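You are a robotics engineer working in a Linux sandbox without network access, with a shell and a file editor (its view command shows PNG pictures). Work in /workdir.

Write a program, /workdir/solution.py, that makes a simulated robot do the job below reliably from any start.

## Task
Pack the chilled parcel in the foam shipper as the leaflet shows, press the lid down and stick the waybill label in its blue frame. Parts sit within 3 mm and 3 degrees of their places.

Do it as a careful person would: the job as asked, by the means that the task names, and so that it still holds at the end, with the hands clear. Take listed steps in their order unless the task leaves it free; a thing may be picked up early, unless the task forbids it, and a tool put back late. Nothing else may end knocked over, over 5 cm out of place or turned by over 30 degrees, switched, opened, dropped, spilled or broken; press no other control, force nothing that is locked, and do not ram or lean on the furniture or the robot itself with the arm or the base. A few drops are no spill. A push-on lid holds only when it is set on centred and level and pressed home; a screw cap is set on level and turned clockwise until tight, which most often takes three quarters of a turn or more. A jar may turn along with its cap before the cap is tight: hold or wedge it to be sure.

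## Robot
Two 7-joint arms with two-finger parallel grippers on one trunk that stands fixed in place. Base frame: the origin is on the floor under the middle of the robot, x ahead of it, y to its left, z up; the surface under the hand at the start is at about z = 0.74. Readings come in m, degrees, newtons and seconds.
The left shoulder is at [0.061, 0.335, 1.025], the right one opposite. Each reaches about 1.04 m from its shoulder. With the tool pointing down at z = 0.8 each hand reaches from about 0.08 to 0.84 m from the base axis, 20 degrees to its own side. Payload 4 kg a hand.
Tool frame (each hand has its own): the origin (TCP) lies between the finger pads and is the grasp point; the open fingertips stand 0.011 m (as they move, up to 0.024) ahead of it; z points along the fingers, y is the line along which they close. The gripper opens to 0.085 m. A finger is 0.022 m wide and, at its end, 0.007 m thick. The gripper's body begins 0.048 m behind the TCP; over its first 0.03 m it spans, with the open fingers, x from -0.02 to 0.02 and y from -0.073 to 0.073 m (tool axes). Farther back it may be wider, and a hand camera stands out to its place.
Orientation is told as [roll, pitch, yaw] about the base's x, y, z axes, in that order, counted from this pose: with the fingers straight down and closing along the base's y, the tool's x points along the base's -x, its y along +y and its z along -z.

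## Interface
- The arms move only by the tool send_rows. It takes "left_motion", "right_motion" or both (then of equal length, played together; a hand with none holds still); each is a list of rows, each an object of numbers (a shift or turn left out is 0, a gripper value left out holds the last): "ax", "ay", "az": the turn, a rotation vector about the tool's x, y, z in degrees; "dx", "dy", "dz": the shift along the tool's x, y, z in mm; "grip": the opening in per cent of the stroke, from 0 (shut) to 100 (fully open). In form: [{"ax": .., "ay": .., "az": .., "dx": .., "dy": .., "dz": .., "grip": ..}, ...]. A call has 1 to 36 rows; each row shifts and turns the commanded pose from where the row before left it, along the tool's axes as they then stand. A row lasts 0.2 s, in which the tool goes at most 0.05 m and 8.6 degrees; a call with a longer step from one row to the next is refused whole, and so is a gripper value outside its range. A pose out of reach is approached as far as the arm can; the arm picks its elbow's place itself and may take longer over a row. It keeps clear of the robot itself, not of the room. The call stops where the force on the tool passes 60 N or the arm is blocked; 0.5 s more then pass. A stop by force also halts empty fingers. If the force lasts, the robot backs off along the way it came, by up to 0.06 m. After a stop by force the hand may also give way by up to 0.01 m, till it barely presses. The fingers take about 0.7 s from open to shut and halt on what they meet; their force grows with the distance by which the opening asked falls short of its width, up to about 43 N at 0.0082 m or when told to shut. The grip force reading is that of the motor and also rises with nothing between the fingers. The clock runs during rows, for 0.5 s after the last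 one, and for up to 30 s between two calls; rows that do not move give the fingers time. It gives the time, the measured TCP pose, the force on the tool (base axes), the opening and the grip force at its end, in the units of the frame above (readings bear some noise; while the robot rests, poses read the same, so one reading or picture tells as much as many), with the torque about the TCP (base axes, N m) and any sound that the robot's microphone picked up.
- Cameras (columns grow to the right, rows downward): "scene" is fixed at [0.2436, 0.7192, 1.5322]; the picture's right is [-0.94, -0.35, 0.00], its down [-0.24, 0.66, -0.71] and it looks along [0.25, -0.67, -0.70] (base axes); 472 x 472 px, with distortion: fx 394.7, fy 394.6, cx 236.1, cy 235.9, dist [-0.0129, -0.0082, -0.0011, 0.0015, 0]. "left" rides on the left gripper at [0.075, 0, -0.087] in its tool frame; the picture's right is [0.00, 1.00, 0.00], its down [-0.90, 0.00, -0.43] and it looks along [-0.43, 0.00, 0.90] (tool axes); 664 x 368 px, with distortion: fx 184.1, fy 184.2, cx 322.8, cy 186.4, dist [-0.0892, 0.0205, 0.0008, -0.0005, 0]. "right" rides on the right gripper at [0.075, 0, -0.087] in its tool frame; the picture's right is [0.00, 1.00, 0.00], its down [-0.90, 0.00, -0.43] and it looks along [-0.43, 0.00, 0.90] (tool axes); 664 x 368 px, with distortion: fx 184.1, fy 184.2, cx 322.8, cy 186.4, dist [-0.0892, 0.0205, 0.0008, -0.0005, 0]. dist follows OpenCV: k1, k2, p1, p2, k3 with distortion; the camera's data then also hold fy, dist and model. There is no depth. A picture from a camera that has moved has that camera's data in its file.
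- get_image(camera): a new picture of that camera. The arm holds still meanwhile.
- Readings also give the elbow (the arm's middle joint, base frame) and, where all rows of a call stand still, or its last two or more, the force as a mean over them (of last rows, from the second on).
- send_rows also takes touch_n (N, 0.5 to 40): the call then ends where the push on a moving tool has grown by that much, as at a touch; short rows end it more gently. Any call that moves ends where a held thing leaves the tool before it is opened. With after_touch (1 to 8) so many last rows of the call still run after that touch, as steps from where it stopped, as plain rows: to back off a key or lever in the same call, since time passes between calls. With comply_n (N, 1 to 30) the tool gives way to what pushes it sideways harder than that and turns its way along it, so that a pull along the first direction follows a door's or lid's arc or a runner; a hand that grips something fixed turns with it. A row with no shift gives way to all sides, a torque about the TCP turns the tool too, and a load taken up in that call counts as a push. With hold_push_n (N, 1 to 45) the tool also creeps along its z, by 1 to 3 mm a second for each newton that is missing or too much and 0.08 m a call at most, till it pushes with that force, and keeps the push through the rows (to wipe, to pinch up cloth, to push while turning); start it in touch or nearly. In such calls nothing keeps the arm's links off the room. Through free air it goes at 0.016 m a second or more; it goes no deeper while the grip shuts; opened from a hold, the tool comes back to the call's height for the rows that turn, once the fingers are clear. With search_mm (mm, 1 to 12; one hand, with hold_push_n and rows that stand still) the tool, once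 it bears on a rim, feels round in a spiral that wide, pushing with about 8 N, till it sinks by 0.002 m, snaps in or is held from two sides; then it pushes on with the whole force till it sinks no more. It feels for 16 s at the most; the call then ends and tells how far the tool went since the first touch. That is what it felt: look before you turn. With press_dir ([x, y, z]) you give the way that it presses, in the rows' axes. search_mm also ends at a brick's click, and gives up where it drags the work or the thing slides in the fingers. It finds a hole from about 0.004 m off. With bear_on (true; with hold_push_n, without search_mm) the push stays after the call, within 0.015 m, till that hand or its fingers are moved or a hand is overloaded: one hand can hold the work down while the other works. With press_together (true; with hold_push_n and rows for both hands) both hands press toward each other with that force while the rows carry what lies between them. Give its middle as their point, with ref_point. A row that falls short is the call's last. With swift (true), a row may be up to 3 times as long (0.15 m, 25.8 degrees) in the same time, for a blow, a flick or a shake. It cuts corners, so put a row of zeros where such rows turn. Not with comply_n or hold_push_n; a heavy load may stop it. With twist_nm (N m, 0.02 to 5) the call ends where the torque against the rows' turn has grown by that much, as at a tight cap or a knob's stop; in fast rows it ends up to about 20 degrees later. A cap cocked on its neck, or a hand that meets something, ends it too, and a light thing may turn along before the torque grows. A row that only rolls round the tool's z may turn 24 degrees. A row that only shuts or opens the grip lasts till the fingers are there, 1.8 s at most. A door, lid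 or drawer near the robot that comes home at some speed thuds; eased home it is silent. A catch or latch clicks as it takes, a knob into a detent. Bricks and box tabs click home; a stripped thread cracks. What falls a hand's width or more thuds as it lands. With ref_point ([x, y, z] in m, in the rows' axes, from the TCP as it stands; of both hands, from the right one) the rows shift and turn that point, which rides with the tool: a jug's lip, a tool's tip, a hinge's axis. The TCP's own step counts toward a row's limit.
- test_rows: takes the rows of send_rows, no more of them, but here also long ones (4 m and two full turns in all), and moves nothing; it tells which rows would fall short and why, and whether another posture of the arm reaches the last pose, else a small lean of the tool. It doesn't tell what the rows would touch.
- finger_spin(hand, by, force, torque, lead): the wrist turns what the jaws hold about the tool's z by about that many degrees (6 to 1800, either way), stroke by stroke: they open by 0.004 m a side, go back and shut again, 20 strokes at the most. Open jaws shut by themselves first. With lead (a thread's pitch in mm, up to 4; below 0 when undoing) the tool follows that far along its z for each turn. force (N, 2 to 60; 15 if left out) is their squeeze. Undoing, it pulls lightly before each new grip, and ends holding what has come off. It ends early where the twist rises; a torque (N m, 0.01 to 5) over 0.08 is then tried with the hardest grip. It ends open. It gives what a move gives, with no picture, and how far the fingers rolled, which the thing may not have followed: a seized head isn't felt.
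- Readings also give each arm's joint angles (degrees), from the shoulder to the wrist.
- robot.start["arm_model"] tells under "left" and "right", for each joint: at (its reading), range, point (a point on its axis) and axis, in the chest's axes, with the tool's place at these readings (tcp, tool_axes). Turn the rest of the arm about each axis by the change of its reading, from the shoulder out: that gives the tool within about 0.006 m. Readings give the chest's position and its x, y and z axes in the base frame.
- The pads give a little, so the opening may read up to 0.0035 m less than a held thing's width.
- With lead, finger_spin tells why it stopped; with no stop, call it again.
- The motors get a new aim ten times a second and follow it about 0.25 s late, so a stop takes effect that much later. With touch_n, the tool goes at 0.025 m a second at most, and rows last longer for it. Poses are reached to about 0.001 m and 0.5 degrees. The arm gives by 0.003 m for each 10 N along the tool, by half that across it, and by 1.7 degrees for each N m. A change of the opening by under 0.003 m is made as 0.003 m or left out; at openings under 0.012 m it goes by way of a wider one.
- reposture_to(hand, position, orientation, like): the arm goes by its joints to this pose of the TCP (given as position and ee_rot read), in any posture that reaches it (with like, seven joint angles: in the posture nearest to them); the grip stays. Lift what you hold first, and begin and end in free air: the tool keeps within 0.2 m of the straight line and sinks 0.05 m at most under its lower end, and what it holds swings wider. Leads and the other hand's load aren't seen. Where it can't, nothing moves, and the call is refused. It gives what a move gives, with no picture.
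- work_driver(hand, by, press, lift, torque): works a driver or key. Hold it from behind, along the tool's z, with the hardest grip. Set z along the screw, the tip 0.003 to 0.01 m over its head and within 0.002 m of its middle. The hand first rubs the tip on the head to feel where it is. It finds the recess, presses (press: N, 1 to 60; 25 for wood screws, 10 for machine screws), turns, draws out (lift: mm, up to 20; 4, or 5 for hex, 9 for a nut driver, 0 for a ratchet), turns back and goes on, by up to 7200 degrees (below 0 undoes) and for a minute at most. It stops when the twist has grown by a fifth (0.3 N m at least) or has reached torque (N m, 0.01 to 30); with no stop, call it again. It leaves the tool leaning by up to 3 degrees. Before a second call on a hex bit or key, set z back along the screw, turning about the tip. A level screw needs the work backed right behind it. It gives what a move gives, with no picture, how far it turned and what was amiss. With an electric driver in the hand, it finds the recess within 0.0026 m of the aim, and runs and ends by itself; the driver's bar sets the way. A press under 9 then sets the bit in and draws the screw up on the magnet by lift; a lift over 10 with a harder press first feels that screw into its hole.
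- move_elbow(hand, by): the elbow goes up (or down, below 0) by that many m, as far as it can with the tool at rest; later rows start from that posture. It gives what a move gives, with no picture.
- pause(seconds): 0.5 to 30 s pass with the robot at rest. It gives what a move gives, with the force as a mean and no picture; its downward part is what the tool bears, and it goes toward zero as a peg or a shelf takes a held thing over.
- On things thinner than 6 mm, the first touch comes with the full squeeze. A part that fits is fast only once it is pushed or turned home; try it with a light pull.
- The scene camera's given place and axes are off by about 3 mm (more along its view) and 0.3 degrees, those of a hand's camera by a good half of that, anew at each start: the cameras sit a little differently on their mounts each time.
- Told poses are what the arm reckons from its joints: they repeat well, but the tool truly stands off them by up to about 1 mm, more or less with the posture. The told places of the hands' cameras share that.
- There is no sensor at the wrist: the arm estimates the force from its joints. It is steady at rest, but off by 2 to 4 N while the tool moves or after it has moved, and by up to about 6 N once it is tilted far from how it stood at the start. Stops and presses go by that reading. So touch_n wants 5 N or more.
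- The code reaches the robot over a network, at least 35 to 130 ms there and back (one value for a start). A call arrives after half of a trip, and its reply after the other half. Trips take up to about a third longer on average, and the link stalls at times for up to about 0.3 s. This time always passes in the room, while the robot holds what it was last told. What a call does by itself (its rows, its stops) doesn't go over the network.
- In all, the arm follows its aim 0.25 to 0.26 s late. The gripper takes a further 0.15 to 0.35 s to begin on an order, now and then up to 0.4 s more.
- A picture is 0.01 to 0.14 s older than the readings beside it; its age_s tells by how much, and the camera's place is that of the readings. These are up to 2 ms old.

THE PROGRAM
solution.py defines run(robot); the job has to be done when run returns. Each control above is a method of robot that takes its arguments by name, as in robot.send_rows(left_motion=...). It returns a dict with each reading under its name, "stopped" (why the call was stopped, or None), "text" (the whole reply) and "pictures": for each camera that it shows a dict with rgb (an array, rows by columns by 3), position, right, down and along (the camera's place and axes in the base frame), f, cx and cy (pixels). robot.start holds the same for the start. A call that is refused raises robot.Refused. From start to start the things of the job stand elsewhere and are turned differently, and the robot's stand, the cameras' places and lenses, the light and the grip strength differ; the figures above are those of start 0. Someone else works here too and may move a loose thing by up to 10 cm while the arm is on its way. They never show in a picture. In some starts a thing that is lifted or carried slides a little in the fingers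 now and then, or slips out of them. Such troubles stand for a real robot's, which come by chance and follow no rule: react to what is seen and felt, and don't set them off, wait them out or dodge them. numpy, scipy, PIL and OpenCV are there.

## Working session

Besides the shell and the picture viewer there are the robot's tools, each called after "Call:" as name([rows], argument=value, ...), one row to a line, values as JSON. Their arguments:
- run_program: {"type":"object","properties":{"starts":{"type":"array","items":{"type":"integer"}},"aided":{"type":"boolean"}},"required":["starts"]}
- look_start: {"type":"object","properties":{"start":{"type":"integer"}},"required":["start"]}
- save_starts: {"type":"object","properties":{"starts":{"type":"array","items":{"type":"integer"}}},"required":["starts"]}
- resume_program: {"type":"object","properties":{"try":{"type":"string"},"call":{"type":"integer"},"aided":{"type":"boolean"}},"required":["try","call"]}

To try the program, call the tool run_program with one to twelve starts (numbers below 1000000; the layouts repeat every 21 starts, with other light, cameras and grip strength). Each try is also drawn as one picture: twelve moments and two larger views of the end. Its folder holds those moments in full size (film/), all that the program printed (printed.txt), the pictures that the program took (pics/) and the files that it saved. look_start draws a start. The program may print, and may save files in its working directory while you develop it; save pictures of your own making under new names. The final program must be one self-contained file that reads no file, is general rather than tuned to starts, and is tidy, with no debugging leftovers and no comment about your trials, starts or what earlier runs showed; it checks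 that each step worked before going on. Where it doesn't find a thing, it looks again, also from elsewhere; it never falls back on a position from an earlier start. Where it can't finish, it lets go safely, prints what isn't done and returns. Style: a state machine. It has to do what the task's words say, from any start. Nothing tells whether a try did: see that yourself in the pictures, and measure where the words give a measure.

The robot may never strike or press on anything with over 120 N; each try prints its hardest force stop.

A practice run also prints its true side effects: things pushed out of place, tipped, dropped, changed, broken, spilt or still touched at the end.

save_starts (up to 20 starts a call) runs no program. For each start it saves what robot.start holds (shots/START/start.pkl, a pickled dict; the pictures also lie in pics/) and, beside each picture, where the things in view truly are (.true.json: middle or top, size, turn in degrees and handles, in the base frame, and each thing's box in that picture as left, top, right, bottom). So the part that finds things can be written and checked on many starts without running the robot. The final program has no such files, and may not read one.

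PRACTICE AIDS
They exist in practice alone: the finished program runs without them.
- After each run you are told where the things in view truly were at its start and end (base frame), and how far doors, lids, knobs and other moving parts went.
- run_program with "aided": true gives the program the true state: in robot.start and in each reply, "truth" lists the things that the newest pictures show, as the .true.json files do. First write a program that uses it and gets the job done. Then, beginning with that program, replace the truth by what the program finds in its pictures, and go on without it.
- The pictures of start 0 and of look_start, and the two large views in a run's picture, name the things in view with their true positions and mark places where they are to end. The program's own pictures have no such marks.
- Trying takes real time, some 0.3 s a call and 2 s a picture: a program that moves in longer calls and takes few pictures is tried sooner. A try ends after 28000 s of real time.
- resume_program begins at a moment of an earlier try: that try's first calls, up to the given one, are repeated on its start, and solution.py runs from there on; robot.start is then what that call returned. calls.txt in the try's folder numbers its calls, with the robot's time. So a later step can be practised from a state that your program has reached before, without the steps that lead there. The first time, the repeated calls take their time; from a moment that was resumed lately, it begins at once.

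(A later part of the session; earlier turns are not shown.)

```bash
cd /workdir && grep -n '^!!' runs/043_start33/log.txt | head; sed -n 570,622p runs/043_start33/log.txt | cut -c1-360
```

```text
493:!! setback the label stayed on its feeder
505:!! setback the label isn't on its feeder
537:!! setback the right hand didn't get where it was sent
550:!! setback the right hand didn't get where it was sent
563:!! setback the right hand didn't get where it was sent
576:!! setback the right hand didn't get where it was sent
589:!! setback the right hand didn't get where it was sent
602:!! setback the right hand didn't get where it was sent
615:!! setback the right hand didn't get where it was sent
628:!! setback the right hand didn't get where it was sent
  #387 pic right | label-lid [222.7, -47.6, -79.0] yaw -13.0 tilt 13 z [0.74, 0.763] lid tilt 0 | lid true-believed [1.3, -1.4, -0.0]
     fit[inspect_lid] share 0.94 n270 shift [0.1, -0.1, -0.7] turn 0.5
== choose #387 t581.8 
== sight_label #387 t581.8 
  #389 t585.4 send_ r n13 [0.8863, -0.1656, 0.8995] F [-12.4, 3.1, 20.9] w 0.0832 0.0 q [20, 70, 14, 20, 6, 65, -44] stops so far: 3
  #390 t586.9 send_ r n2 [0.885, -0.1678, 0.8946] F [-12.0, 0.1, 6.5] w 0.0836 0.0 q [20, 70, 14, 23, 6, 63, -45] stops so far: 4 stopped in row 2 (right hand): the arm was blocked (hand on something outside); the commanded pose is now the measured one
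!! setback the right hand didn't get where it was sent
== recover #390 t586.9 
  #391 t588.0 send_ r n2 [0.8859, -0.1709, 0.9032] F [-5.0, -1.2, 5.1] w 0.0852 0.0 q [20, 71, 14, 19, 6, 67, -45] stops so far: 4
  #392 t589.0 send_ l n2 [0.4187, 0.4502, 1.0198] F [0.1, 0.5, 0.5] w 0.0852 0.1 q [-6, 12, 16, 99, -4, 70, 23] stops so far: 4
== inspect_lid #392 t589.0 
  #394 t592.6 send_ r n13 [0.4769, 0.0393, 0.9429] F [0.0, -1.5, 0.8] w 0.0848 0.1 q [44, 38, 5, 70, -4, 72, -65] stops so far: 4
  #395 t593.7 send_ r n2 [0.4755, 0.0371, 0.9442] F [0.1, -0.2, 1.2] w 0.0848 0.0 q [44, 38, 5, 72, -3, 71, -65] stops so far: 4
  #396 pic right | label-lid [222.7, -47.7, -79.0] yaw -13.0 tilt 13 z [0.74, 0.763] lid tilt 0 | lid true-believed [1.1, -1.3, -0.0]
     fit[inspect_lid] share 0.95 n271 shift [-0.2, 0.2, -0.7] turn 0.5
== choose #396 t593.7 
== sight_label #396 t593.7 
  #398 t597.4 send_ r n13 [0.8848, -0.1692, 0.8971] F [-13.2, 3.2, 20.5] w 0.082 0.0 q [20, 71, 14, 20, 6, 66, -45] stops so far: 4
  #399 t599.0 send_ r n2 [0.8895, -0.1699, 0.9037] F [-7.8, -1.1, 6.6] w 0.084 0.1 q [20, 69, 14, 22, 6, 63, -45] stops so far: 5 stopped in row 2 (right hand): the arm was blocked (hand on something outside); the commanded pose is now the measured one
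!! setback the right hand didn't get where it was sent
== recover #399 t599.0 
  #400 t600.0 send_ r n2 [0.8891, -0.1697, 0.9041] F [-6.8, -0.9, 5.9] w 0.0844 0.1 q [20, 70, 14, 20, 6, 65, -45] stops so far: 5
  #401 t601.0 send_ l n2 [0.4186, 0.4502, 1.0198] F [1.7, -1.0, 0.9] w 0.0852 0.0 q [-6, 12, 16, 99, -4, 70, 23] stops so far: 5
== inspect_lid #401 t601.0 
  #403 t604.4 send_ r n12 [0.4747, 0.0421, 0.9414] F [-0.3, -0.1, -1.2] w 0.0848 0.0 q [44, 39, 6, 70, -4, 73, -66] stops so far: 5
  #404 t605.4 send_ r n2 [0.4764, 0.0377, 0.9435] F [0.6, -0.5, -0.7] w 0.0848 0.0 q [44, 38, 6, 71, -4, 71, -65] stops so far: 5
  #405 pic right | label-lid [222.0, -48.8, -79.0] yaw -13.0 tilt 13 z [0.74, 0.763] lid tilt 0 | lid true-believed [1.4, -1.5, -0.0]
     fit[inspect_lid] share 0.94 n272 shift [-0.0, -0.1, -1.0] turn 0.5
== choose #405 t605.4 
== sight_label #405 t605.4 
  #407 t609.0 send_ r n13 [0.8858, -0.1688, 0.8996] F [-14.0, 2.3, 16.9] w 0.0828 0.0 q [20, 70, 15, 20, 6, 66, -45] stops so far: 5
  #408 t610.6 send_ r n2 [0.8867, -0.1717, 0.8988] F [-10.2, -1.1, 7.8] w 0.0836 0.1 q [20, 69, 14, 24, 6, 62, -44] stops so far: 6 stopped in row 2 (right hand): the arm was blocked (hand on something outside); the commanded pose is now the measured one
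!! setback the right hand didn't get where it was sent
== recover #408 t610.6 
  #409 t611.6 send_ r n2 [0.8856, -0.1712, 0.8999] F [-9.2, -0.7, 3.6] w 0.0844 0.1 q [20, 70, 15, 21, 6, 65, -44] stops so far: 6
  #410 t612.7 send_ l n2 [0.4187, 0.4504, 1.0197] F [0.5, 0.8, 0.1] w 0.0852 0.0 q [-6, 12, 16, 99, -4, 70, 23] stops so far: 6
== inspect_lid #410 t612.7 
  #412 t616.2 send_ r n13 [0.4772, 0.0399, 0.9441] F [-0.6, -0.7, -0.5] w 0.0848 0.2 q [45, 38, 6, 71, -4, 72, -65] stops so far: 6
  #413 t617.2 send_ r n2 [0.4761, 0.0377, 0.9434] F [1.0, -0.4, 0.3] w 0.0848 0.1 q [44, 38, 6, 71, -4, 71, -64] stops so far: 6
  #414 pic right | label-lid [222.0, -48.8, -79.0] yaw -13.0 tilt 13 z [0.74, 0.763] lid tilt 0 | lid true-believed [1.4, -1.5, -0.0]
     fit[inspect_lid] share 0.94 n270 shift [0.1, -0.0, -0.9] turn 0.5
== choose #414 t617.2 
== sight_label #414 t617.2 
  #416 t620.9 send_ r n13 [0.886, -0.1674, 0.8976] F [-12.4, 4.1, 19.3] w 0.0828 0.0 q [20, 71, 15, 19, 5, 66, -44] stops so far: 6
  #417 t622.4 send_ r n2 [0.8844, -0.1708, 0.8952] F [-10.4, -2.8, 5.6] w 0.0836 0.0 q [20, 69, 15, 25, 6, 61, -45] stops so far: 7 stopped in row 2 (right hand): the arm was blocked (hand on something outside); the commanded pose is now the measured one
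!! setback the right hand didn't get where it was sent
== recover #417 t622.4 
  #418 t623.4 send_ r n2 [0.8837, -0.1725, 0.8988] F [-7.9, -2.0, 1.1] w 0.0848 0.0 q [20, 70, 15, 22, 6, 64, -44] stops so far: 7
  #419 t624.5 send_ l n2 [0.4187, 0.4504, 1.0197] F [0.5, -0.7, -0.7] w 0.0852 0.0 q [-6, 12, 16, 99, -4, 70, 23] stops so far: 7
== inspect_lid #419 t624.5 
  #421 t628.1 send_ r n13 [0.4779, 0.0407, 0.9447] F [-0.7, -0.2, -0.6] w 0.0848 0.0 q [44, 38, 6, 71, -4, 71, -64] stops so far: 7
  #422 t629.1 send_ r n2 [0.4755, 0.037, 0.9442] F [0.9, 0.0, -0.8] w 0.0848 0.1 q [45, 38, 6, 72, -4, 71, -64] stops so far: 7
  #423 pic right | label-lid [222.0, -48.8, -79.0] yaw -13.0 tilt 13 z [0.74, 0.763] lid tilt 0 | lid true-believed [1.3, -1.4, -0.0]
```

View /workdir/runs/043_start22/film.png

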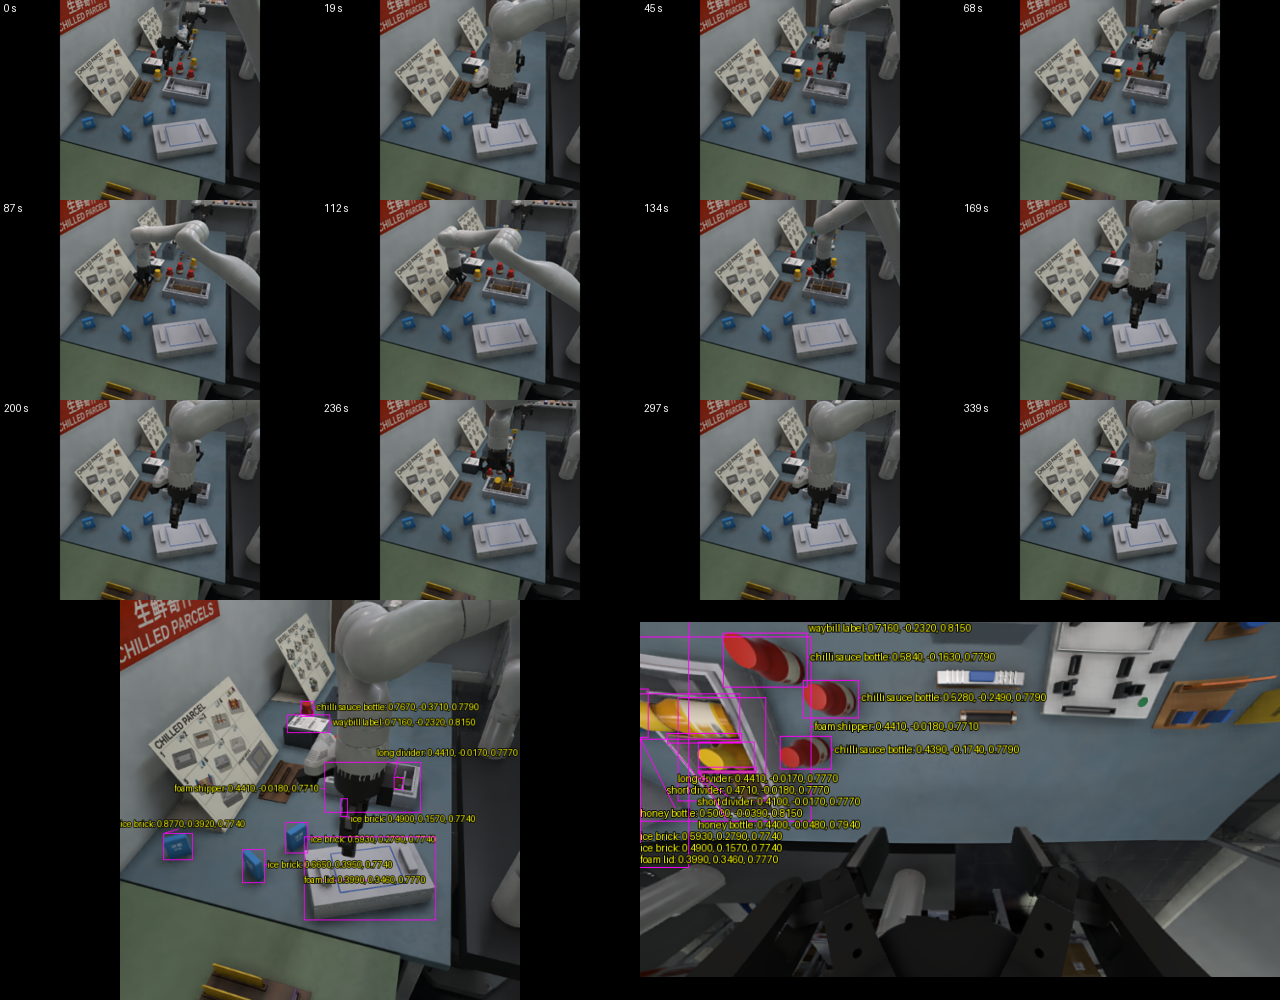

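```bash
cd /workdir && sed -n 470,540p runs/043_start33/log.txt | cut -c1-330; cat dev/show.py dev/off.py
```

```text
  #301 t466.1 send_ l n5 [0.5031, 0.0229, 0.8876] F [0.9, 0.5, -1.2] w 0.0 23.2 q [33, 39, -2, 80, 2, 60, -23] 
  #302 t467.7 send_ l n5 [0.5609, 0.0098, 0.8762] F [0.7, -0.5, 1.0] w 0.0 23.3 q [32, 47, -2, 67, 2, 66, -21] 
  #303 t470.3 send_ l n10 [0.5624, 0.0088, 0.8635] F [1.2, 0.8, 16.3] w 0.0 19.1 q [31, 48, -2, 68, 2, 64, -20] 
  #304 t471.9 send_ l n5 [0.5613, 0.0102, 0.8986] F [0.9, -0.3, 0.5] w 0.0 23.5 q [32, 46, -2, 65, 2, 70, -20] 
  #305 t474.2 send_ l n8 [0.4438, 0.0372, 0.8755] F [-0.3, -0.6, 0.8] w 0.0 23.2 q [35, 34, -3, 94, 2, 53, -26] 
  #306 t476.8 send_ l n10 [0.4438, 0.0354, 0.8635] F [-1.2, 1.0, 16.8] w 0.0 18.8 q [35, 35, -3, 94, 2, 51, -26] 
  #307 t478.5 send_ l n5 [0.4434, 0.0361, 0.901] F [1.3, -0.9, 0.7] w 0.0 23.8 q [35, 32, -3, 92, 2, 57, -26] 
== inspect_lid #307 t478.5 
  #309 t479.9 send_ l n3 [0.4739, 0.0308, 0.9438] F [0.8, 0.7, 0.8] w 0.0852 0.8 q [34, 32, -3, 82, 2, 66, -24] 
  #310 pic left | label-lid [334.8, -204.8, -16.0] yaw -2.0 tilt 0 z [0.815, 0.816] lid tilt 0 | lid true-believed [1.5, -0.6, -0.0]
     fit[inspect_lid] share 0.94 n262 shift [1.2, 0.4, -0.7] turn 0.2
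== choose #310 t479.9 
== sight_label #310 t479.9 
  #312 t483.0 send_ l n11 [0.4187, 0.4508, 1.0193] F [1.5, -1.6, 0.0] w 0.0852 0.1 q [-9, 12, 12, 99, -3, 70, 22] 
  #314 t486.0 send_ r n11 [0.6982, -0.2246, 0.8763] F [0.0, -1.2, 0.6] w 0.0848 0.1 q [12, 40, -6, 90, 42, 30, -64] 
  #315 pic right | label-lid [334.7, -205.0, -16.0] yaw -2.0 tilt 0 z [0.815, 0.816] lid tilt 0 | lid true-believed [0.2, -0.9, -0.0]
== pinch_label #315 t486.0 
  #317 t493.2 send_ r n25 [0.6873, -0.2231, 0.8222] F [-1.8, -1.2, 1.1] w 0.0276 0.0 q [33, 63, 6, 115, 135, 70, -92] 
  #318 t495.2 send_ r n7 [0.716, -0.2309, 0.8227] F [-2.0, -1.7, 1.2] w 0.0276 0.1 q [31, 63, 7, 111, 137, 66, -90] 
  #319 t496.6 send_ r n1 [0.7168, -0.2308, 0.8272] F [-2.7, -2.0, 5.2] w 0.0004 21.4 q [31, 63, 7, 111, 137, 67, -91] 
  #320 t498.9 send_ r n8 [0.7163, -0.2312, 0.8529] F [-1.3, -0.2, 0.5] w 0.0004 21.6 q [31, 59, 8, 112, 136, 64, -89] 
  #321 t501.9 send_ r n12 [0.6867, -0.2229, 1.0121] F [-1.9, -1.2, -0.7] w 0.0004 20.9 q [35, 35, 9, 118, 127, 52, -71] 
  #322 pic right | label-lid [293.5, -204.1, 146.0] yaw -2.0 tilt 37 z [0.943, 1.011] lid tilt 0 | lid true-believed [0.2, -0.9, -0.0]
!! setback the label stayed on its feeder
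== recover #322 t501.9 
  #323 t503.2 send_ r n2 [0.6868, -0.223, 1.0122] F [-2.1, -1.2, -0.7] w 0.0004 21.3 q [35, 35, 9, 118, 127, 52, -71] 
  #324 t504.3 send_ l n2 [0.419, 0.4504, 1.0194] F [1.1, 0.1, 0.7] w 0.0852 0.0 q [-9, 12, 12, 99, -3, 70, 21] 
== inspect_lid #324 t504.3 
  #326 t507.8 send_ r n11 [0.4949, -0.0045, 0.9447] F [0.8, -0.3, -0.3] w 0.0848 0.1 q [19, 40, -34, 74, 22, 72, 22] 
  #327 pic right | label-lid [-51.4, -67.0, 69.0] yaw -63.0 tilt 66 z [0.831, 0.969] lid tilt 0 | lid true-believed [0.2, -0.9, -0.0]
     fit[inspect_lid] share 0.93 n301 shift [-0.9, 0.7, -0.4] turn 0.3
== choose #327 t507.8 
== sight_label #327 t507.8 
  #329 t512.0 send_ r n16 [0.7331, -0.1039, 0.8765] F [0.3, -0.1, 0.6] w 0.0848 0.1 q [26, 47, 3, 76, 23, 34, -47] 
  #330 pic right | label-lid [207.9, -50.0, -8.0] yaw -84.0 tilt 80 z [0.747, 0.899] lid tilt 0 | lid true-believed [1.1, -1.6, -0.0]
!! setback the label isn't on its feeder
== recover #330 t512.0 
  #331 t513.7 send_ r n4 [0.733, -0.1038, 0.9033] F [-2.4, -1.3, -0.3] w 0.0848 0.1 q [26, 45, 2, 74, 23, 37, -46] 
  #332 t514.8 send_ l n2 [0.419, 0.4504, 1.0194] F [0.7, -0.5, -0.3] w 0.0852 0.0 q [-9, 12, 12, 99, -3, 70, 21] 
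== inspect_lid #332 t514.8 
  #334 t517.2 send_ r n8 [0.4722, 0.0282, 0.9444] F [-0.2, -0.3, 0.3] w 0.0848 0.1 q [36, 37, -9, 74, 6, 70, -51] 
  #335 pic right | label-lid [7.7, 43.7, 92.0] yaw -90.0 tilt 100 z [0.85, 0.996] lid tilt 0 | lid true-believed [1.1, -1.6, -0.0]
     fit[inspect_lid] share 0.75 n269 shift [-0.2, 0.2, -1.0] turn 0.8
== choose #335 t517.2 
== survey #335 t517.2 
  #337 t520.7 send_ r n12 [0.4194, -0.4505, 1.0202] F [0.5, -0.1, 0.4] w 0.0848 0.1 q [-16, 11, 3, 99, -1, 70, 19] 
  #339 t524.1 send_ l n13 [0.4685, 0.4907, 1.0286] F [0.3, -1.0, 0.7] w 0.0852 0.0 q [-23, 19, -2, 86, 1, 75, 111] 
  #340 pic left | label-lid [22.1, -437.7, 134.0] yaw -78.0 tilt 89 z [0.895, 1.035] lid tilt 0 | lid true-believed [1.3, -1.8, -0.0]
  #342 t526.5 send_ l n7 [0.4699, 0.2495, 1.029] F [1.4, 0.9, 0.7] w 0.0852 0.0 q [3, 17, -11, 90, 3, 74, 76] 
  #343 pic left | label-lid [20.2, -438.2, 133.0] yaw -78.0 tilt 89 z [0.895, 1.033] lid tilt 0 | lid true-believed [1.3, -1.8, -0.0]
  #345 t530.1 send_ l n13 [0.4909, 0.1108, 1.0294] F [0.3, 1.1, 0.2] w 0.0852 0.0 q [30, 25, 5, 78, -2, 78, -25] 
  #346 pic left | label-lid [19.4, -439.4, 133.0] yaw -79.0 tilt 89 z [0.896, 1.031] lid tilt 0 | lid true-believed [1.3, -1.8, -0.0]
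  #348 t532.9 send_ l n9 [0.4185, 0.4507, 1.0196] F [1.7, -1.1, 0.4] w 0.0852 0.1 q [-6, 12, 16, 99, -4, 70, 23] 
  #350 t536.3 send_ r n13 [0.4699, -0.4898, 1.03] F [-1.1, 0.6, -0.1] w 0.0848 0.0 q [-30, 20, -13, 86, 4, 75, 108] 
  #351 pic right | label-lid [39.7, -511.7, 142.0] yaw 4.0 tilt 89 z [0.907, 1.039] lid tilt 0 | lid true-believed [1.3, -1.8, -0.0]
  #353 t538.7 send_ r n7 [0.47, -0.2494, 1.0302] F [-0.5, -1.6, 0.9] w 0.0848 0.1 q [-4, 18, -20, 90, 6, 74, 73] 
  #354 pic right | label-lid [-13.7, -277.7, 142.0] yaw 10.0 tilt 89 z [0.907, 1.039] lid tilt 0 | lid true-believed [1.3, -1.8, -0.0]
  #356 t542.2 send_ r n13 [0.4895, -0.1098, 1.0297] F [0.2, -2.7, -0.6] w 0.0848 0.0 q [24, 25, -5, 78, 2, 78, -29] 
  #357 pic right | label-lid [10.3, -92.0, 142.0] yaw -77.0 tilt 89 z [0.908, 1.038] lid tilt 0 | lid true-believed [1.3, -1.8, -0.0]
== take_stock #357 t542.2 
== choose #357 t542.2 
== sight_label #357 t542.2 
  #359 t547.0 send_ r n10 [0.8034, -0.1107, 0.8757] F [-1.1, -1.5, 0.8] w 0.0848 0.1 q [21, 54, 2, 60, 12, 38, -26] 
  #360 pic right | label-lid [238.7, -31.6, -76.0] yaw -6.0 tilt 18 z [0.74, 0.77] lid tilt 0 | lid true-believed [1.3, -1.8, -0.0]
== sight_label #360 t547.0 
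  #362 t549.6 send_ r n7 [0.8834, -0.1631, 0.9018] F [-13.9, 5.1, 20.5] w 0.0832 0.1 q [20, 70, 12, 22, 9, 64, -46] 
  #363 t551.4 send_ r n3 [0.8892, -0.1703, 0.9016] F [-8.4, -0.7, 6.1] w 0.0836 0.2 q [19, 70, 12, 20, 8, 65, -45] stops so far: 1 stopped in row 3 (right hand): the arm was blocked (hand on something outside); the commanded pose is now the measured one
!! setback the right hand didn't get where it was sent
== recover #363 t551.4 
  #364 t552.4 send_ r n2 [0.8881, -0.1696, 0.9026] F [-6.6, -0.3, 4.7] w 0.0844 0.1 q [19, 71, 12, 18, 8, 67, -45] stops so far: 1
  #365 t553.4 send_ l n2 [0.4187, 0.4502, 1.0198] F [0.9, -0.9, 0.0] w 0.0852 0.1 q [-6, 12, 16, 99, -4, 70, 23] stops so far: 1
# show.py out cols scale run:n,n,n [run:n ...]  (overlay of true poses if OV=1)
from off import *
ims=[]; sc=float(sys.argv[3])
for a in sys.argv[4:]:
    run,ns=a.split(':'); P=load_pics(run)
    for n in map(int,ns.split(',')):
        v,l,S=runview(run,n,P)
        if not os.environ.get('MASK'): v.clear[:]=1
        im=overlay(v,[],1); im=cv2.resize(im,None,fx=sc,fy=sc,interpolation=cv2.INTER_CUBIC)
        cv2.putText(im,'%s #%d %s %s'%(run,n,l[0],l[1]),(3,12),0,0.45,(0,255,255)); ims.append(im)
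c=int(sys.argv[2]); H=max(i.shape[0] for i in ims);W=max(i.shape[1] for i in ims)
ims=[cv2.copyMakeBorder(i,0,H-i.shape[0],0,W-i.shape[1],0) for i in ims]
while len(ims)%c: ims.append(np.zeros_like(ims[0]))
cv2.imwrite('/workdir/v/'+sys.argv[1]+'.png',np.vstack([np.hstack(ims[i:i+c]) for i in range(0,len(ims),c)]))
import glob,pickle,time,sys,os,json
_src=''.join(open(f).read() for f in sorted(glob.glob('/workdir/src/p*.py')))
open('/tmp/lib_all.py','w').write(_src)
sys.path.insert(0,'/tmp')
from lib_all import *
np.set_printoptions(precision=4,suppress=True,linewidth=160)
DOWN=np.diag([-1.0,1.0,-1.0])
def tool(rd,h): return Pose(rd[h+'_position'],Rotation.from_euler('xyz',rd[h+'_ee_rot'],degrees=True).as_matrix()@DOWN)
def mkview(l,mount=None,gain=1.0):
    v=View(l[2],mount,gain)
    if l[1]!='scene': v.hide_fingers(tool(l[3],l[1]),l[3][l[1]+'_gripper_width'])
    return v
def gain_of(ls):
    c=np.vstack([mkview(l).table_colours() for l in ls])
    return TABLE_COLOUR/np.median(c,0)
def tpose(t):
    yaw=t['yaw']+(90 if t['name'] in('ice brick','waybill label') else 0)
    return Pose.flat(t['centre'][0],t['centre'][1],t['foot_top_z'][0],yaw)
def start_truth(s):
    out=[]
    for c in ('scene','left','right'):
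        for t in json.load(open(f'/workdir/shots/{s%21}/pics/000_{c}.true.json'))['things']:
            if not any(o['name']==t['name'] and o['centre']==t['centre'] for o in out): out.append(t)
    return out
def overlay(v,items,sc=2):
    im=cv2.resize(np.clip(v.rgb,0,255).astype(np.uint8)[...,::-1].copy(),None,fx=sc,fy=sc,interpolation=cv2.INTER_CUBIC)
    m=cv2.resize(v.clear,None,fx=sc,fy=sc,interpolation=cv2.INTER_NEAREST)<0.5
    im[m]=(im[m]*0.7+np.array([0,60,0])).astype(np.uint8)
    for shape,pose in items:
        for e in shape(pose.local(v.camera.p)):
            if len(e.points):
                for u in v.project(pose.at(e.points)):
                    cv2.circle(im,(int((u[0]+.5)*sc),int((u[1]+.5)*sc)),1,(255,0,255),-1)
    return im
KINDS={'foam shipper':SHIPPER,'foam lid':LID,'waybill label':LABEL,'chilli sauce bottle':CHILLI,'honey bottle':HONEY,'ice brick':BRICK}
def load_pics(run):
    run=glob.glob('/workdir/runs/'+run+'*')[0] if not run.startswith('/') else run
    out={}
    with open(run+'/pics.pkl','rb') as f:
        while True:
            try: l=pickle.load(f); out[l[5]]=l
            except EOFError: break
    return out
class Un(pickle.Unpickler):
    def persistent_load(s,p): return [k for k in (SHIPPER,LID,LABEL,RACK,CHILLI,HONEY,BRICK,LONG_DIVIDER,SHORT_DIVIDER) if k.name==p[1]][0] if p[0]=='kind' else PACKING[p[1]] if p[0]=='place' else LABEL_PLACE if p[0]=='labelplace' else None
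    def find_class(s,m,n): return globals()[n] if n in globals() and isinstance(globals()[n],type) else super().find_class(m,n)
def load_snap(run,n=10**9):
    run=glob.glob('/workdir/runs/'+run+'*')[0] if not run.startswith('/') else run
    fs=[f for f in sorted(glob.glob(run+'/snap/*.pkl'))]
    f=([f for f in fs if int(os.path.basename(f)[:4])<=n] or fs[:1])[-1]
    return Un(open(f,'rb')).load()
def runview(run,n,P=None):
    P=P or load_pics(run); l=P[n]; S=load_snap(run,n)
    a=[a for a in S['arms'] if a.hand==l[1]]
    return (mkview(l,a[0].mount,a[0].gain) if a else mkview(l)),l,S
```

```bash
cd /workdir/dev && python3 show.py a 2 1.2 043_start33:315,322,327,330
```

```text
(no output)
```

View /workdir/v/a.png

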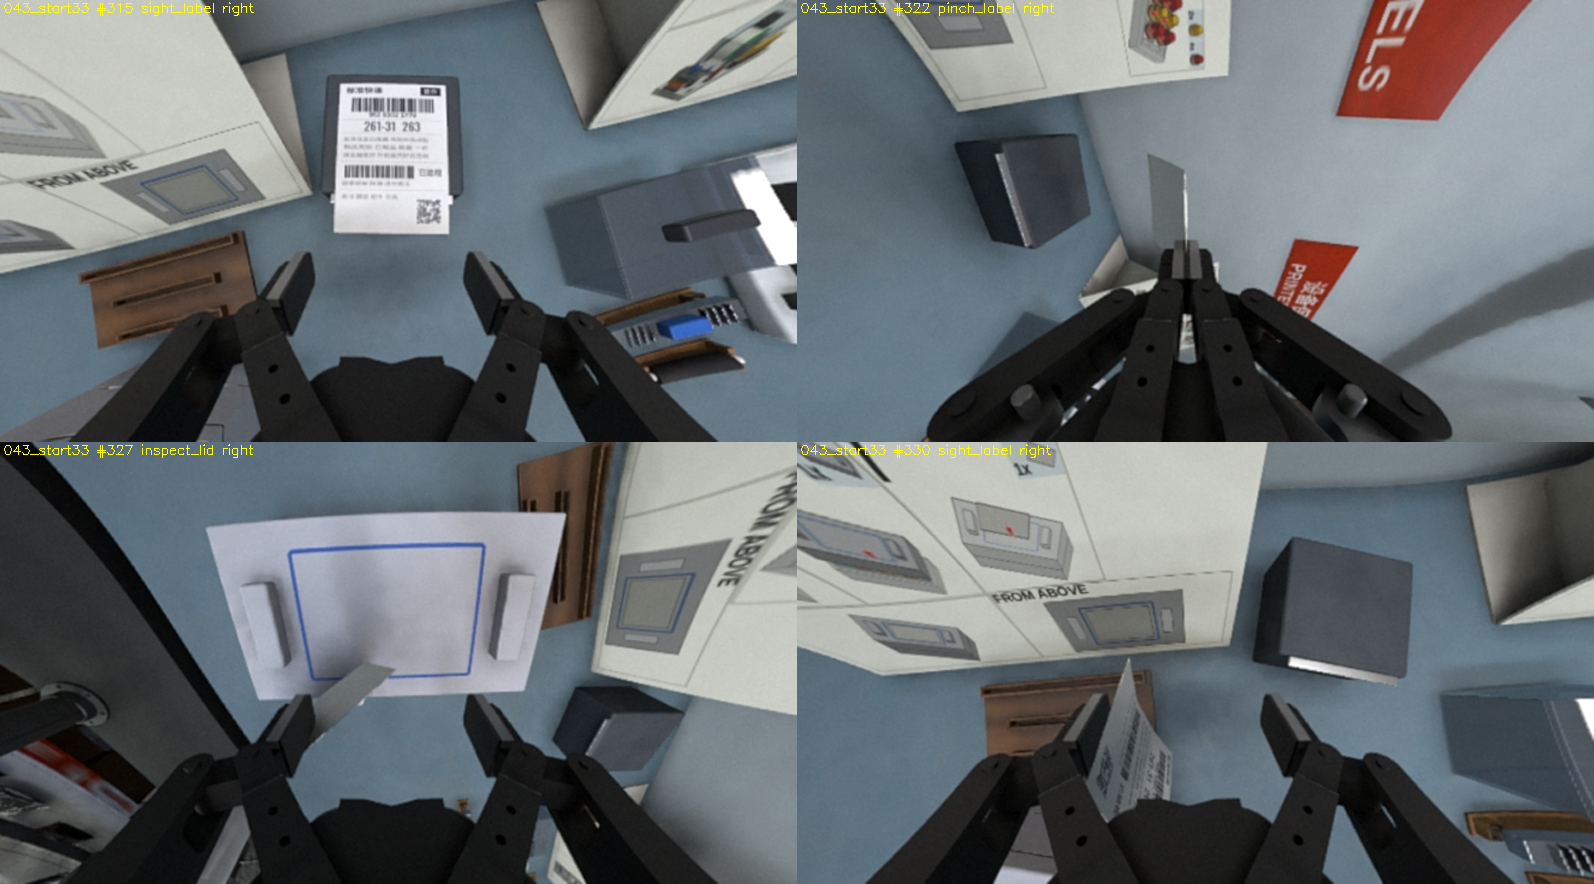

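```bash
cd /workdir && for f in runs/*/log.txt; do if grep -q "held thing left\|slipped out" $f; then echo "--- $f"; grep -n -B0 "held thing left\|slipped out" $f | cut -c1-200; n=$(grep -n "held thing left\|slipped out" $f | head -1 | cut -d: -f1); head -$n $f | grep "== approach" | tail -1; fi; done; ls runs | sed 's/.*start//' | sort -n | uniq -c | awk '{printf "%s:%s ",$2,$1}'; cat dev/ev3.py
```

```text
--- runs/009_start5/log.txt
300:  #193 t388.3 send_ l n16 [0.565, 0.2672, 0.9244] F [1.9, -0.5, 0.1] w 0.0 20.0 q [-6, 32, -12, 88, -4, 58, 75] heard: thud stopped in row 6 (left hand): the held thing left the tool; the commande
== approach #182 t371.1 ice brick left pitch 10 lean 0 depth 18 cost 12
--- runs/011_start3/log.txt
18:  #270 t468.3 send_ l n4 [0.4833, 0.2719, 0.8282] F [0.5, -0.5, 0.1] w 0.0213 8.3 q [9, 32, 2, 108, -1, 39, 85] stopped in row 1 (left hand): the held thing left the tool; the commanded pose is now
--
28:  #277 t478.5 send_ l n4 [0.4827, 0.2716, 0.8281] F [0.5, 0.6, -1.4] w 0.0274 0.0 q [9, 32, 2, 108, -1, 39, 85] stopped in row 4 (left hand): the held thing left the tool; the commanded pose is now
--
63:  #301 t509.7 send_ l n1 [0.4815, 0.2727, 0.8127] F [1.1, 1.2, 0.3] w 0.0768 0.0 q [23, 35, 23, 110, -21, 39, 14] stopped in row 1 (left hand): the held thing left the tool; the commanded pose is n
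--
74:  #309 t520.1 send_ l n5 [0.4815, 0.2726, 0.813] F [1.3, -0.3, 1.2] w 0.0669 0.9 q [23, 35, 23, 110, -21, 39, 14] stopped in row 5 (left hand): the held thing left the tool; the commanded pose is n
== approach #257 t451.7 lid left pitch 0 lean 0 depth 16 cost 0
--- runs/012_start3/log.txt
100:  #331 t537.3 send_ l n7 [0.4631, 0.2713, 0.8215] F [0.7, 0.5, 3.0] w 0.0209 1.5 q [10, 31, 2, 112, -1, 36, 82] stopped in row 7 (left hand): the held thing left the tool; the commanded pose is no
== approach #257 t451.7 lid left pitch 0 lean 0 depth 16 cost 0
--- runs/013_start3/log.txt
8:  #263 t459.5 send_ l n8 [0.4855, 0.2714, 0.827] F [0.4, 1.5, -2.5] w 0.0217 4.2 q [10, 33, 2, 108, -1, 40, 85] stopped in row 1 (left hand): the held thing left the tool; the commanded pose is now 
== approach #257 t451.7 lid left pitch 0 lean 0 depth 16 cost 0
--- runs/025_start22/log.txt
109:  #82 t116.8 send_ l n10 [0.7148, 0.0593, 0.894] F [-0.3, 0.5, -1.8] w 0.0 24.5 q [12, 64, -23, 31, 9, 82, 67] stopped in row 4 (left hand): the held thing left the tool; the commanded pose is now
--
185:  #142 t194.3 send_ r n4 [0.6579, -0.1175, 0.8428] F [-0.9, -3.2, 0.3] w 0.0 19.7 q [12, 56, -19, 57, 17, 70, -2] stopped in row 4 (right hand): the held thing left the tool; the commanded pose is
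--
188:!! setback the honey bottle has slipped out
== approach #73 t105.7 short divider left pitch 12 lean 0 depth 30 cost 4
--- runs/032_start27/log.txt
103:  #631 t809.8 send_ r n13 [0.7069, -0.3715, 0.8444] F [-0.3, 0.0, 6.7] w 0.0 31.7 q [-53, 87, -65, 120, 4, -58, -16] stopped in row 6 (right hand): the held thing left the tool; the commanded pose
== approach #581 t749.4 lid left pitch 19 lean 0 depth 17 cost 3
--- runs/041_start22/log.txt
135:  #104 t149.5 send_ r n12 [0.6338, -0.1095, 0.9384] F [0.2, -2.7, 1.6] w 0.0208 2.2 q [8, 50, -33, 55, 25, 80, 7] heard: thud stopped in row 5 (right hand): the held thing left the tool; the comma
== approach #92 t133.9 honey bottle right pitch 0 lean 0 depth 19 cost 2
--- runs/043_start22/log.txt
135:  #104 t151.4 send_ r n12 [0.4402, -0.0497, 0.9399] F [0.0, -1.5, 1.0] w 0.0245 0.8 q [7, 36, -48, 90, 28, 67, 28] stopped in row 12 (right hand): the held thing left the tool; the commanded pose 
== approach #93 t135.5 honey bottle right pitch 0 lean 0 depth 19 cost 2
0:3 1:1 2:3 3:22 5:2 6:1 8:2 12:2 13:1 14:1 19:2 21:2 22:3 24:1 27:12 29:2 30:2 31:2 32:2 33:4 35:2 37:2 39:2 40:2 # disturbance events: slides in hand, slip-outs, things moved
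import sys,glob,re,numpy as np
for d in sum([sorted(glob.glob('/workdir/runs/%s*'%r),key=lambda d:int(d.split('start')[1])) for r in sys.argv[1:]],[]):
    try: L=open(d+'/log.txt').read().split('\n')
    except: continue
    ev=[];what='';st='';seen=False;picks=0
    for l in L:
        m=re.match(r'== (\w+) #\d+ t\S+ ?(.*)',l)
        if m:
            st=m[1]
            if st=='approach': what=m[2].split(' left')[0].split(' right')[0][:9]; seen=False
            if st=='take': picks+=1
        m=re.search(r'true-believed tool (\[.*?\]) yaw (\S+) tilt (\d+)',l)
        if m and not seen:
            v=np.array(eval(m[1]))
            if np.linalg.norm(v)>3.5 or int(m[3])>2: ev.append('%s slid %s t%s'%(what,m[1],m[3])); seen=True
        m=re.search(r'true-believed base (\[.*?\]) yaw (\S+) tilt (\d+)',l)
        if m and st=='approach' and np.linalg.norm(eval(m[1]))>8 and not seen: ev.append('%s MOVED %s t%s'%(what,m[1],m[3])); seen=True
        m=re.search(r'shipper (\[.*?\]) (\S+)$',l)
        if m and np.linalg.norm(eval(m[1]))>8 and not any('SHIP' in e for e in ev): ev.append('SHIPPER %s in %s %s'%(m[1],st,what))
        if 'left the tool' in l and re.search(r'w 0\.0 ',l): ev.append('%s OUT in %s z%s'%(what,st,re.search(r'\[\S+ \S+ (\S+)\]',l)[1]))
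    print(d.split('/')[-1],picks,'; '.join(ev)[:330])
```

```bash
cd /workdir/dev && python3 ev3.py 009 025 041 043; ls ../runs | grep -v "start3$\|start27$" | tr '\n' ' '; sed -n 125,150p ../runs/041_start22/log.txt | cut -c1-260; sed -n 296,312p ../runs/009_start5/log.txt | cut -c1-260;  sed -n 105,118p ../runs/025_start22/log.txt | cut -c1-260
```

```text
009_start0 15 SHIPPER [-14.9, 37.5] in approach long divi
009_start3 14 SHIPPER [21.0, 1.6] in inspect lid
009_start5 15 ice brick OUT in carry z0.9244; ice brick slid [-0.8, 0.2, 6.7] t1; lid slid [0.4, -3.2, 7.8] t1; SHIPPER [-21.4, -148.1] in press_lid lid
009_start8 14 
009_start12 14 ice brick MOVED [30.3, -13.4, 0.0] t0; SHIPPER [24.9, -7.6] in inspect lid
009_start19 0 
025_start21 15 honey bot MOVED [-29.8, 66.4, 0.0] t0; honey bot slid [-0.4, 0.5, 5.6] t0; chilli sa slid [0.5, 0.8, 5.7] t0; lid slid [-0.5, -0.7, 4.0] t2
025_start22 18 short div OUT in carry z0.894; short div slid [5.1, 0.0, -1.3] t0; honey bot OUT in take z0.8428; chilli sa slid [0.2, -0.1, 5.2] t0; lid slid [0.7, 1.5, -4.0] t3; lid slid [0.9, 1.5, -5.3] t2
025_start27 14 lid slid [1.4, 0.4, -5.1] t0
025_start29 0 
025_start30 15 
025_start31 1 long divi slid [-3.6, 0.1, 22.6] t1
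025_start32 14 SHIPPER [-54.9, 54.6] in carry lid
025_start33 14 lid slid [0.4, -0.7, 0.6] t10
025_start35 14 
025_start37 14 SHIPPER [-50.1, 59.0] in carry lid
025_start39 8 chilli sa MOVED [19.5, -86.5, 0.0] t0
025_start40 14 
041_start21 5 
041_start22 8 long divi slid [-1.2, 0.1, 5.1] t4; honey bot slid [-1.1, -0.3, 4.1] t0; honey bot slid [-0.3, 0.2, 8.3] t0
041_start24 7 
041_start29 7 
041_start30 7 honey bot MOVED [-73.3, -13.7, 0.0] t0
041_start31 7 honey bot slid [-0.3, -0.5, 3.6] t0
041_start32 7 
041_start33 3 
041_start35 5 
041_start37 5 
041_start39 7 
041_start40 5 honey bot MOVED [-50.0, -10.9, 0.0] t0
043_start22 5 honey bot slid [-0.3, -0.0, 6.3] t0
043_start33 14 
002_start2 003_start2 004_start2 006_start19 007_start0 007_start1 007_start12 007_start13 007_start14 007_start5 007_start6 007_start8 008_start0 009_start0 009_start12 009_start19 009_start5 009_start8 025_start21 025_start22 025_start29 025_start30 025_start31 025_start32 025_start33 025_start35 025_start37 025_start39 025_start40 041_start21 041_start22 041_start24 041_start29 041_start30 041_start31 041_start32 041_start33 041_start35 041_start37 041_start39 041_start40 042_start33 043_start22 043_start33   #94 t137.6 send_ l n14 [0.4201, 0.4497, 1.0214] F [1.7, -1.0, 1.9] w 0.0853 0.2 q [-16, 11, 3, 99, -1, 70, 19] 
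  #96 t140.7 send_ r n12 [0.6578, -0.1162, 0.861] F [0.2, -4.2, 2.0] w 0.0552 0.0 q [8, 57, -30, 55, 26, 73, 1] 
  #97 pic right | true-believed base [-0.1, 0.2, 0.0] yaw 0.0 tilt 0 | shipper [0.2, -0.3] -0.1
== take #97 t140.7 
  #98 t141.9 send_ r n2 [0.6581, -0.1162, 0.8479] F [0.0, -2.2, -0.4] w 0.0552 0.1 q [8, 58, -30, 56, 26, 72, 2] 
  #99 t143.7 send_ r n6 [0.6577, -0.1166, 0.8241] F [0.9, -1.6, -0.4] w 0.0552 0.2 q [8, 59, -29, 58, 27, 69, 2] 
  #100 t144.7 send_ r n2 [0.6578, -0.1166, 0.8232] F [0.5, -2.3, 0.4] w 0.0552 0.0 q [8, 59, -29, 58, 27, 68, 2] 
  #101 t146.4 send_ r n1 [0.6579, -0.1167, 0.8233] F [0.0, -1.4, 0.0] w 0.0357 32.4 q [8, 59, -29, 58, 27, 68, 2] 
  #102 t147.8 send_ r n4 [0.6585, -0.117, 0.8426] F [0.3, -2.0, 0.1] w 0.0357 32.6 q [8, 58, -29, 57, 26, 71, 2] 
== carry #102 t147.8 
  #104 t149.5 send_ r n12 [0.6338, -0.1095, 0.9384] F [0.2, -2.7, 1.6] w 0.0208 2.2 q [8, 50, -33, 55, 25, 80, 7] heard: thud stopped in row 5 (right hand): the held thing left the tool; the commanded pose is now the measured one
!! setback the right arm was stopped on its way
== recover #104 t149.5 
  #105 t150.5 send_ r n2 [0.6336, -0.1095, 0.9383] F [-0.3, -2.0, 0.9] w 0.0 25.9 q [8, 50, -33, 55, 25, 81, 8] 
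  #106 t151.6 send_ l n2 [0.42, 0.4497, 1.0214] F [1.4, -0.6, 1.6] w 0.0853 0.1 q [-16, 11, 3, 99, -1, 70, 19] 
== retry #106 t151.6 
== seek #106 t151.6 
  #108 t153.7 send_ r n7 [0.5843, -0.2196, 1.0007] F [0.9, -1.1, 1.4] w 0.0849 0.0 q [-29, 36, -53, 83, 14, 61, 46] 
     truth honey bottle [0.673, -0.12, 0.779] yaw -4.0 tilt 0 [0.74, 0.818] [0.052, 0.052, 0.078]
     truth honey bottle [0.44, -0.34, 0.779] yaw -113.0 tilt 0 [0.74, 0.818] [0.052, 0.052, 0.078]
  #109 pic right | true-believed base [39.6, -10.5, 0.0] yaw 0.0 tilt 0 | shipper [0.2, -0.3] -0.1
  #111 t157.1 send_ r n13 [0.5237, -0.0613, 1.0005] F [2.0, -2.8, 1.4] w 0.0849 0.0 q [39, 26, -2, 84, 21, 62, -74] 
     truth honey bottle [0.673, -0.12, 0.779] yaw -4.0 tilt 0 [0.74, 0.818] [0.052, 0.052, 0.078]
     truth honey bottle [0.44, -0.34, 0.779] yaw -113.0 tilt 0 [0.74, 0.818] [0.052, 0.052, 0.078]
  #112 pic right | true-believed base [39.6, -10.5, 0.0] yaw 0.0 tilt 0 | shipper [0.2, -0.3] -0.1
== choose #112 t157.1 
  #190 t384.0 send_ l n2 [0.5652, 0.361, 0.8155] F [1.5, -1.3, -0.1] w 0.036 0.1 q [-18, 44, -15, 90, 1, 49, 101] 
  #191 t385.2 send_ l n1 [0.5652, 0.361, 0.8155] F [1.6, -1.3, 0.0] w 0.019 25.4 q [-18, 44, -15, 90, 1, 49, 101] 
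  #192 t386.6 send_ l n4 [0.5661, 0.3605, 0.8358] F [0.7, 0.1, -1.4] w 0.019 25.9 q [-19, 42, -15, 89, 1, 52, 100] 
== carry #192 t386.6 
  #193 t388.3 send_ l n16 [0.565, 0.2672, 0.9244] F [1.9, -0.5, 0.1] w 0.0 20.0 q [-6, 32, -12, 88, -4, 58, 75] heard: thud stopped in row 6 (left hand): the held thing left the tool; the commanded pose is now the measured one
!! setback the left arm was stopped on its way
== recover #193 t388.3 
  #194 t389.7 send_ l n1 [0.5655, 0.2669, 0.9244] F [1.7, -1.4, -0.2] w 0.036 0.0 q [-6, 32, -12, 88, -4, 58, 75] 
  #195 t391.2 send_ l n2 [0.5649, 0.2672, 0.9504] F [-0.1, -1.0, 0.1] w 0.0853 0.1 q [-6, 30, -12, 86, -4, 61, 75] 
  #196 pic left | true-believed base [1.8, -2.0, 0.0] yaw 4.0 tilt 0 | shipper [-1.1, -0.9] 0.1
  #197 pic scene | true-believed base [1.8, -2.0, 0.0] yaw 4.0 tilt 0 | shipper [-1.1, -0.9] 0.1
== choose #197 t391.2 
== approach #197 t391.2 ice brick left pitch 10 lean 0 depth 18 cost 11
  #198 t393.1 send_ l n5 [0.5682, 0.3599, 0.852] F [0.6, -2.6, 0.0] w 0.0364 0.1 q [-18, 41, -15, 88, 0, 54, 98] 
  #199 pic left | true-believed base [-0.7, -1.0, 0.0] yaw 0.8 tilt 0 | shipper [-1.1, -0.9] 0.1
== take #199 t393.1 
  #200 t394.3 send_ l n2 [0.5683, 0.3575, 0.8389] F [0.5, -1.5, -0.9] w 0.0364 0.0 q [-18, 42, -14, 89, 0, 52, 97] 
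  #78 t112.5 send_ l n9 [0.7252, 0.0619, 0.7841] F [1.8, 1.5, 1.0] w 0.0205 0.1 q [11, 71, -22, 36, 10, 71, 69] 
  #79 t113.9 send_ l n1 [0.7252, 0.0619, 0.7842] F [1.6, 1.5, 1.1] w 0.0028 28.3 q [11, 71, -22, 36, 10, 71, 69] 
  #80 t115.3 send_ l n4 [0.7256, 0.0618, 0.804] F [1.2, 1.2, -0.7] w 0.0028 28.0 q [11, 70, -22, 35, 10, 73, 69] 
== carry #80 t115.3 
  #82 t116.8 send_ l n10 [0.7148, 0.0593, 0.894] F [-0.3, 0.5, -1.8] w 0.0 24.5 q [12, 64, -23, 31, 9, 82, 67] stopped in row 4 (left hand): the held thing left the tool; the commanded pose is now the measured one
!! setback the left arm was stopped on its way
== recover #82 t116.8 
  #83 t118.2 send_ l n1 [0.7148, 0.0591, 0.8939] F [0.2, 0.8, -1.7] w 0.0201 0.1 q [12, 64, -23, 31, 9, 82, 67] 
  #84 t119.4 send_ l n3 [0.7142, 0.059, 0.9506] F [0.4, 0.4, -0.4] w 0.0201 0.1 q [14, 64, -22, 20, 9, 92, 67] 
  #85 t120.8 send_ l n1 [0.7143, 0.0592, 0.9506] F [0.6, -0.4, 0.1] w 0.0849 0.0 q [14, 64, -22, 20, 9, 92, 67] 
     truth short divider [0.725, 0.029, 0.767] yaw -90.0 tilt 0 [0.745, 0.789] [0.118, 0.003, 0.044]
     truth short divider [0.41, -0.019, 0.777] yaw -91.0 tilt 0 [0.755, 0.799] [0.118, 0.003, 0.044]
  #86 pic scene | true-believed base [-0.1, -1.5, 0.0] yaw -0.2 tilt 0 | shipper [0.8, -0.4] -0.3
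== seek #86 t120.8 
```

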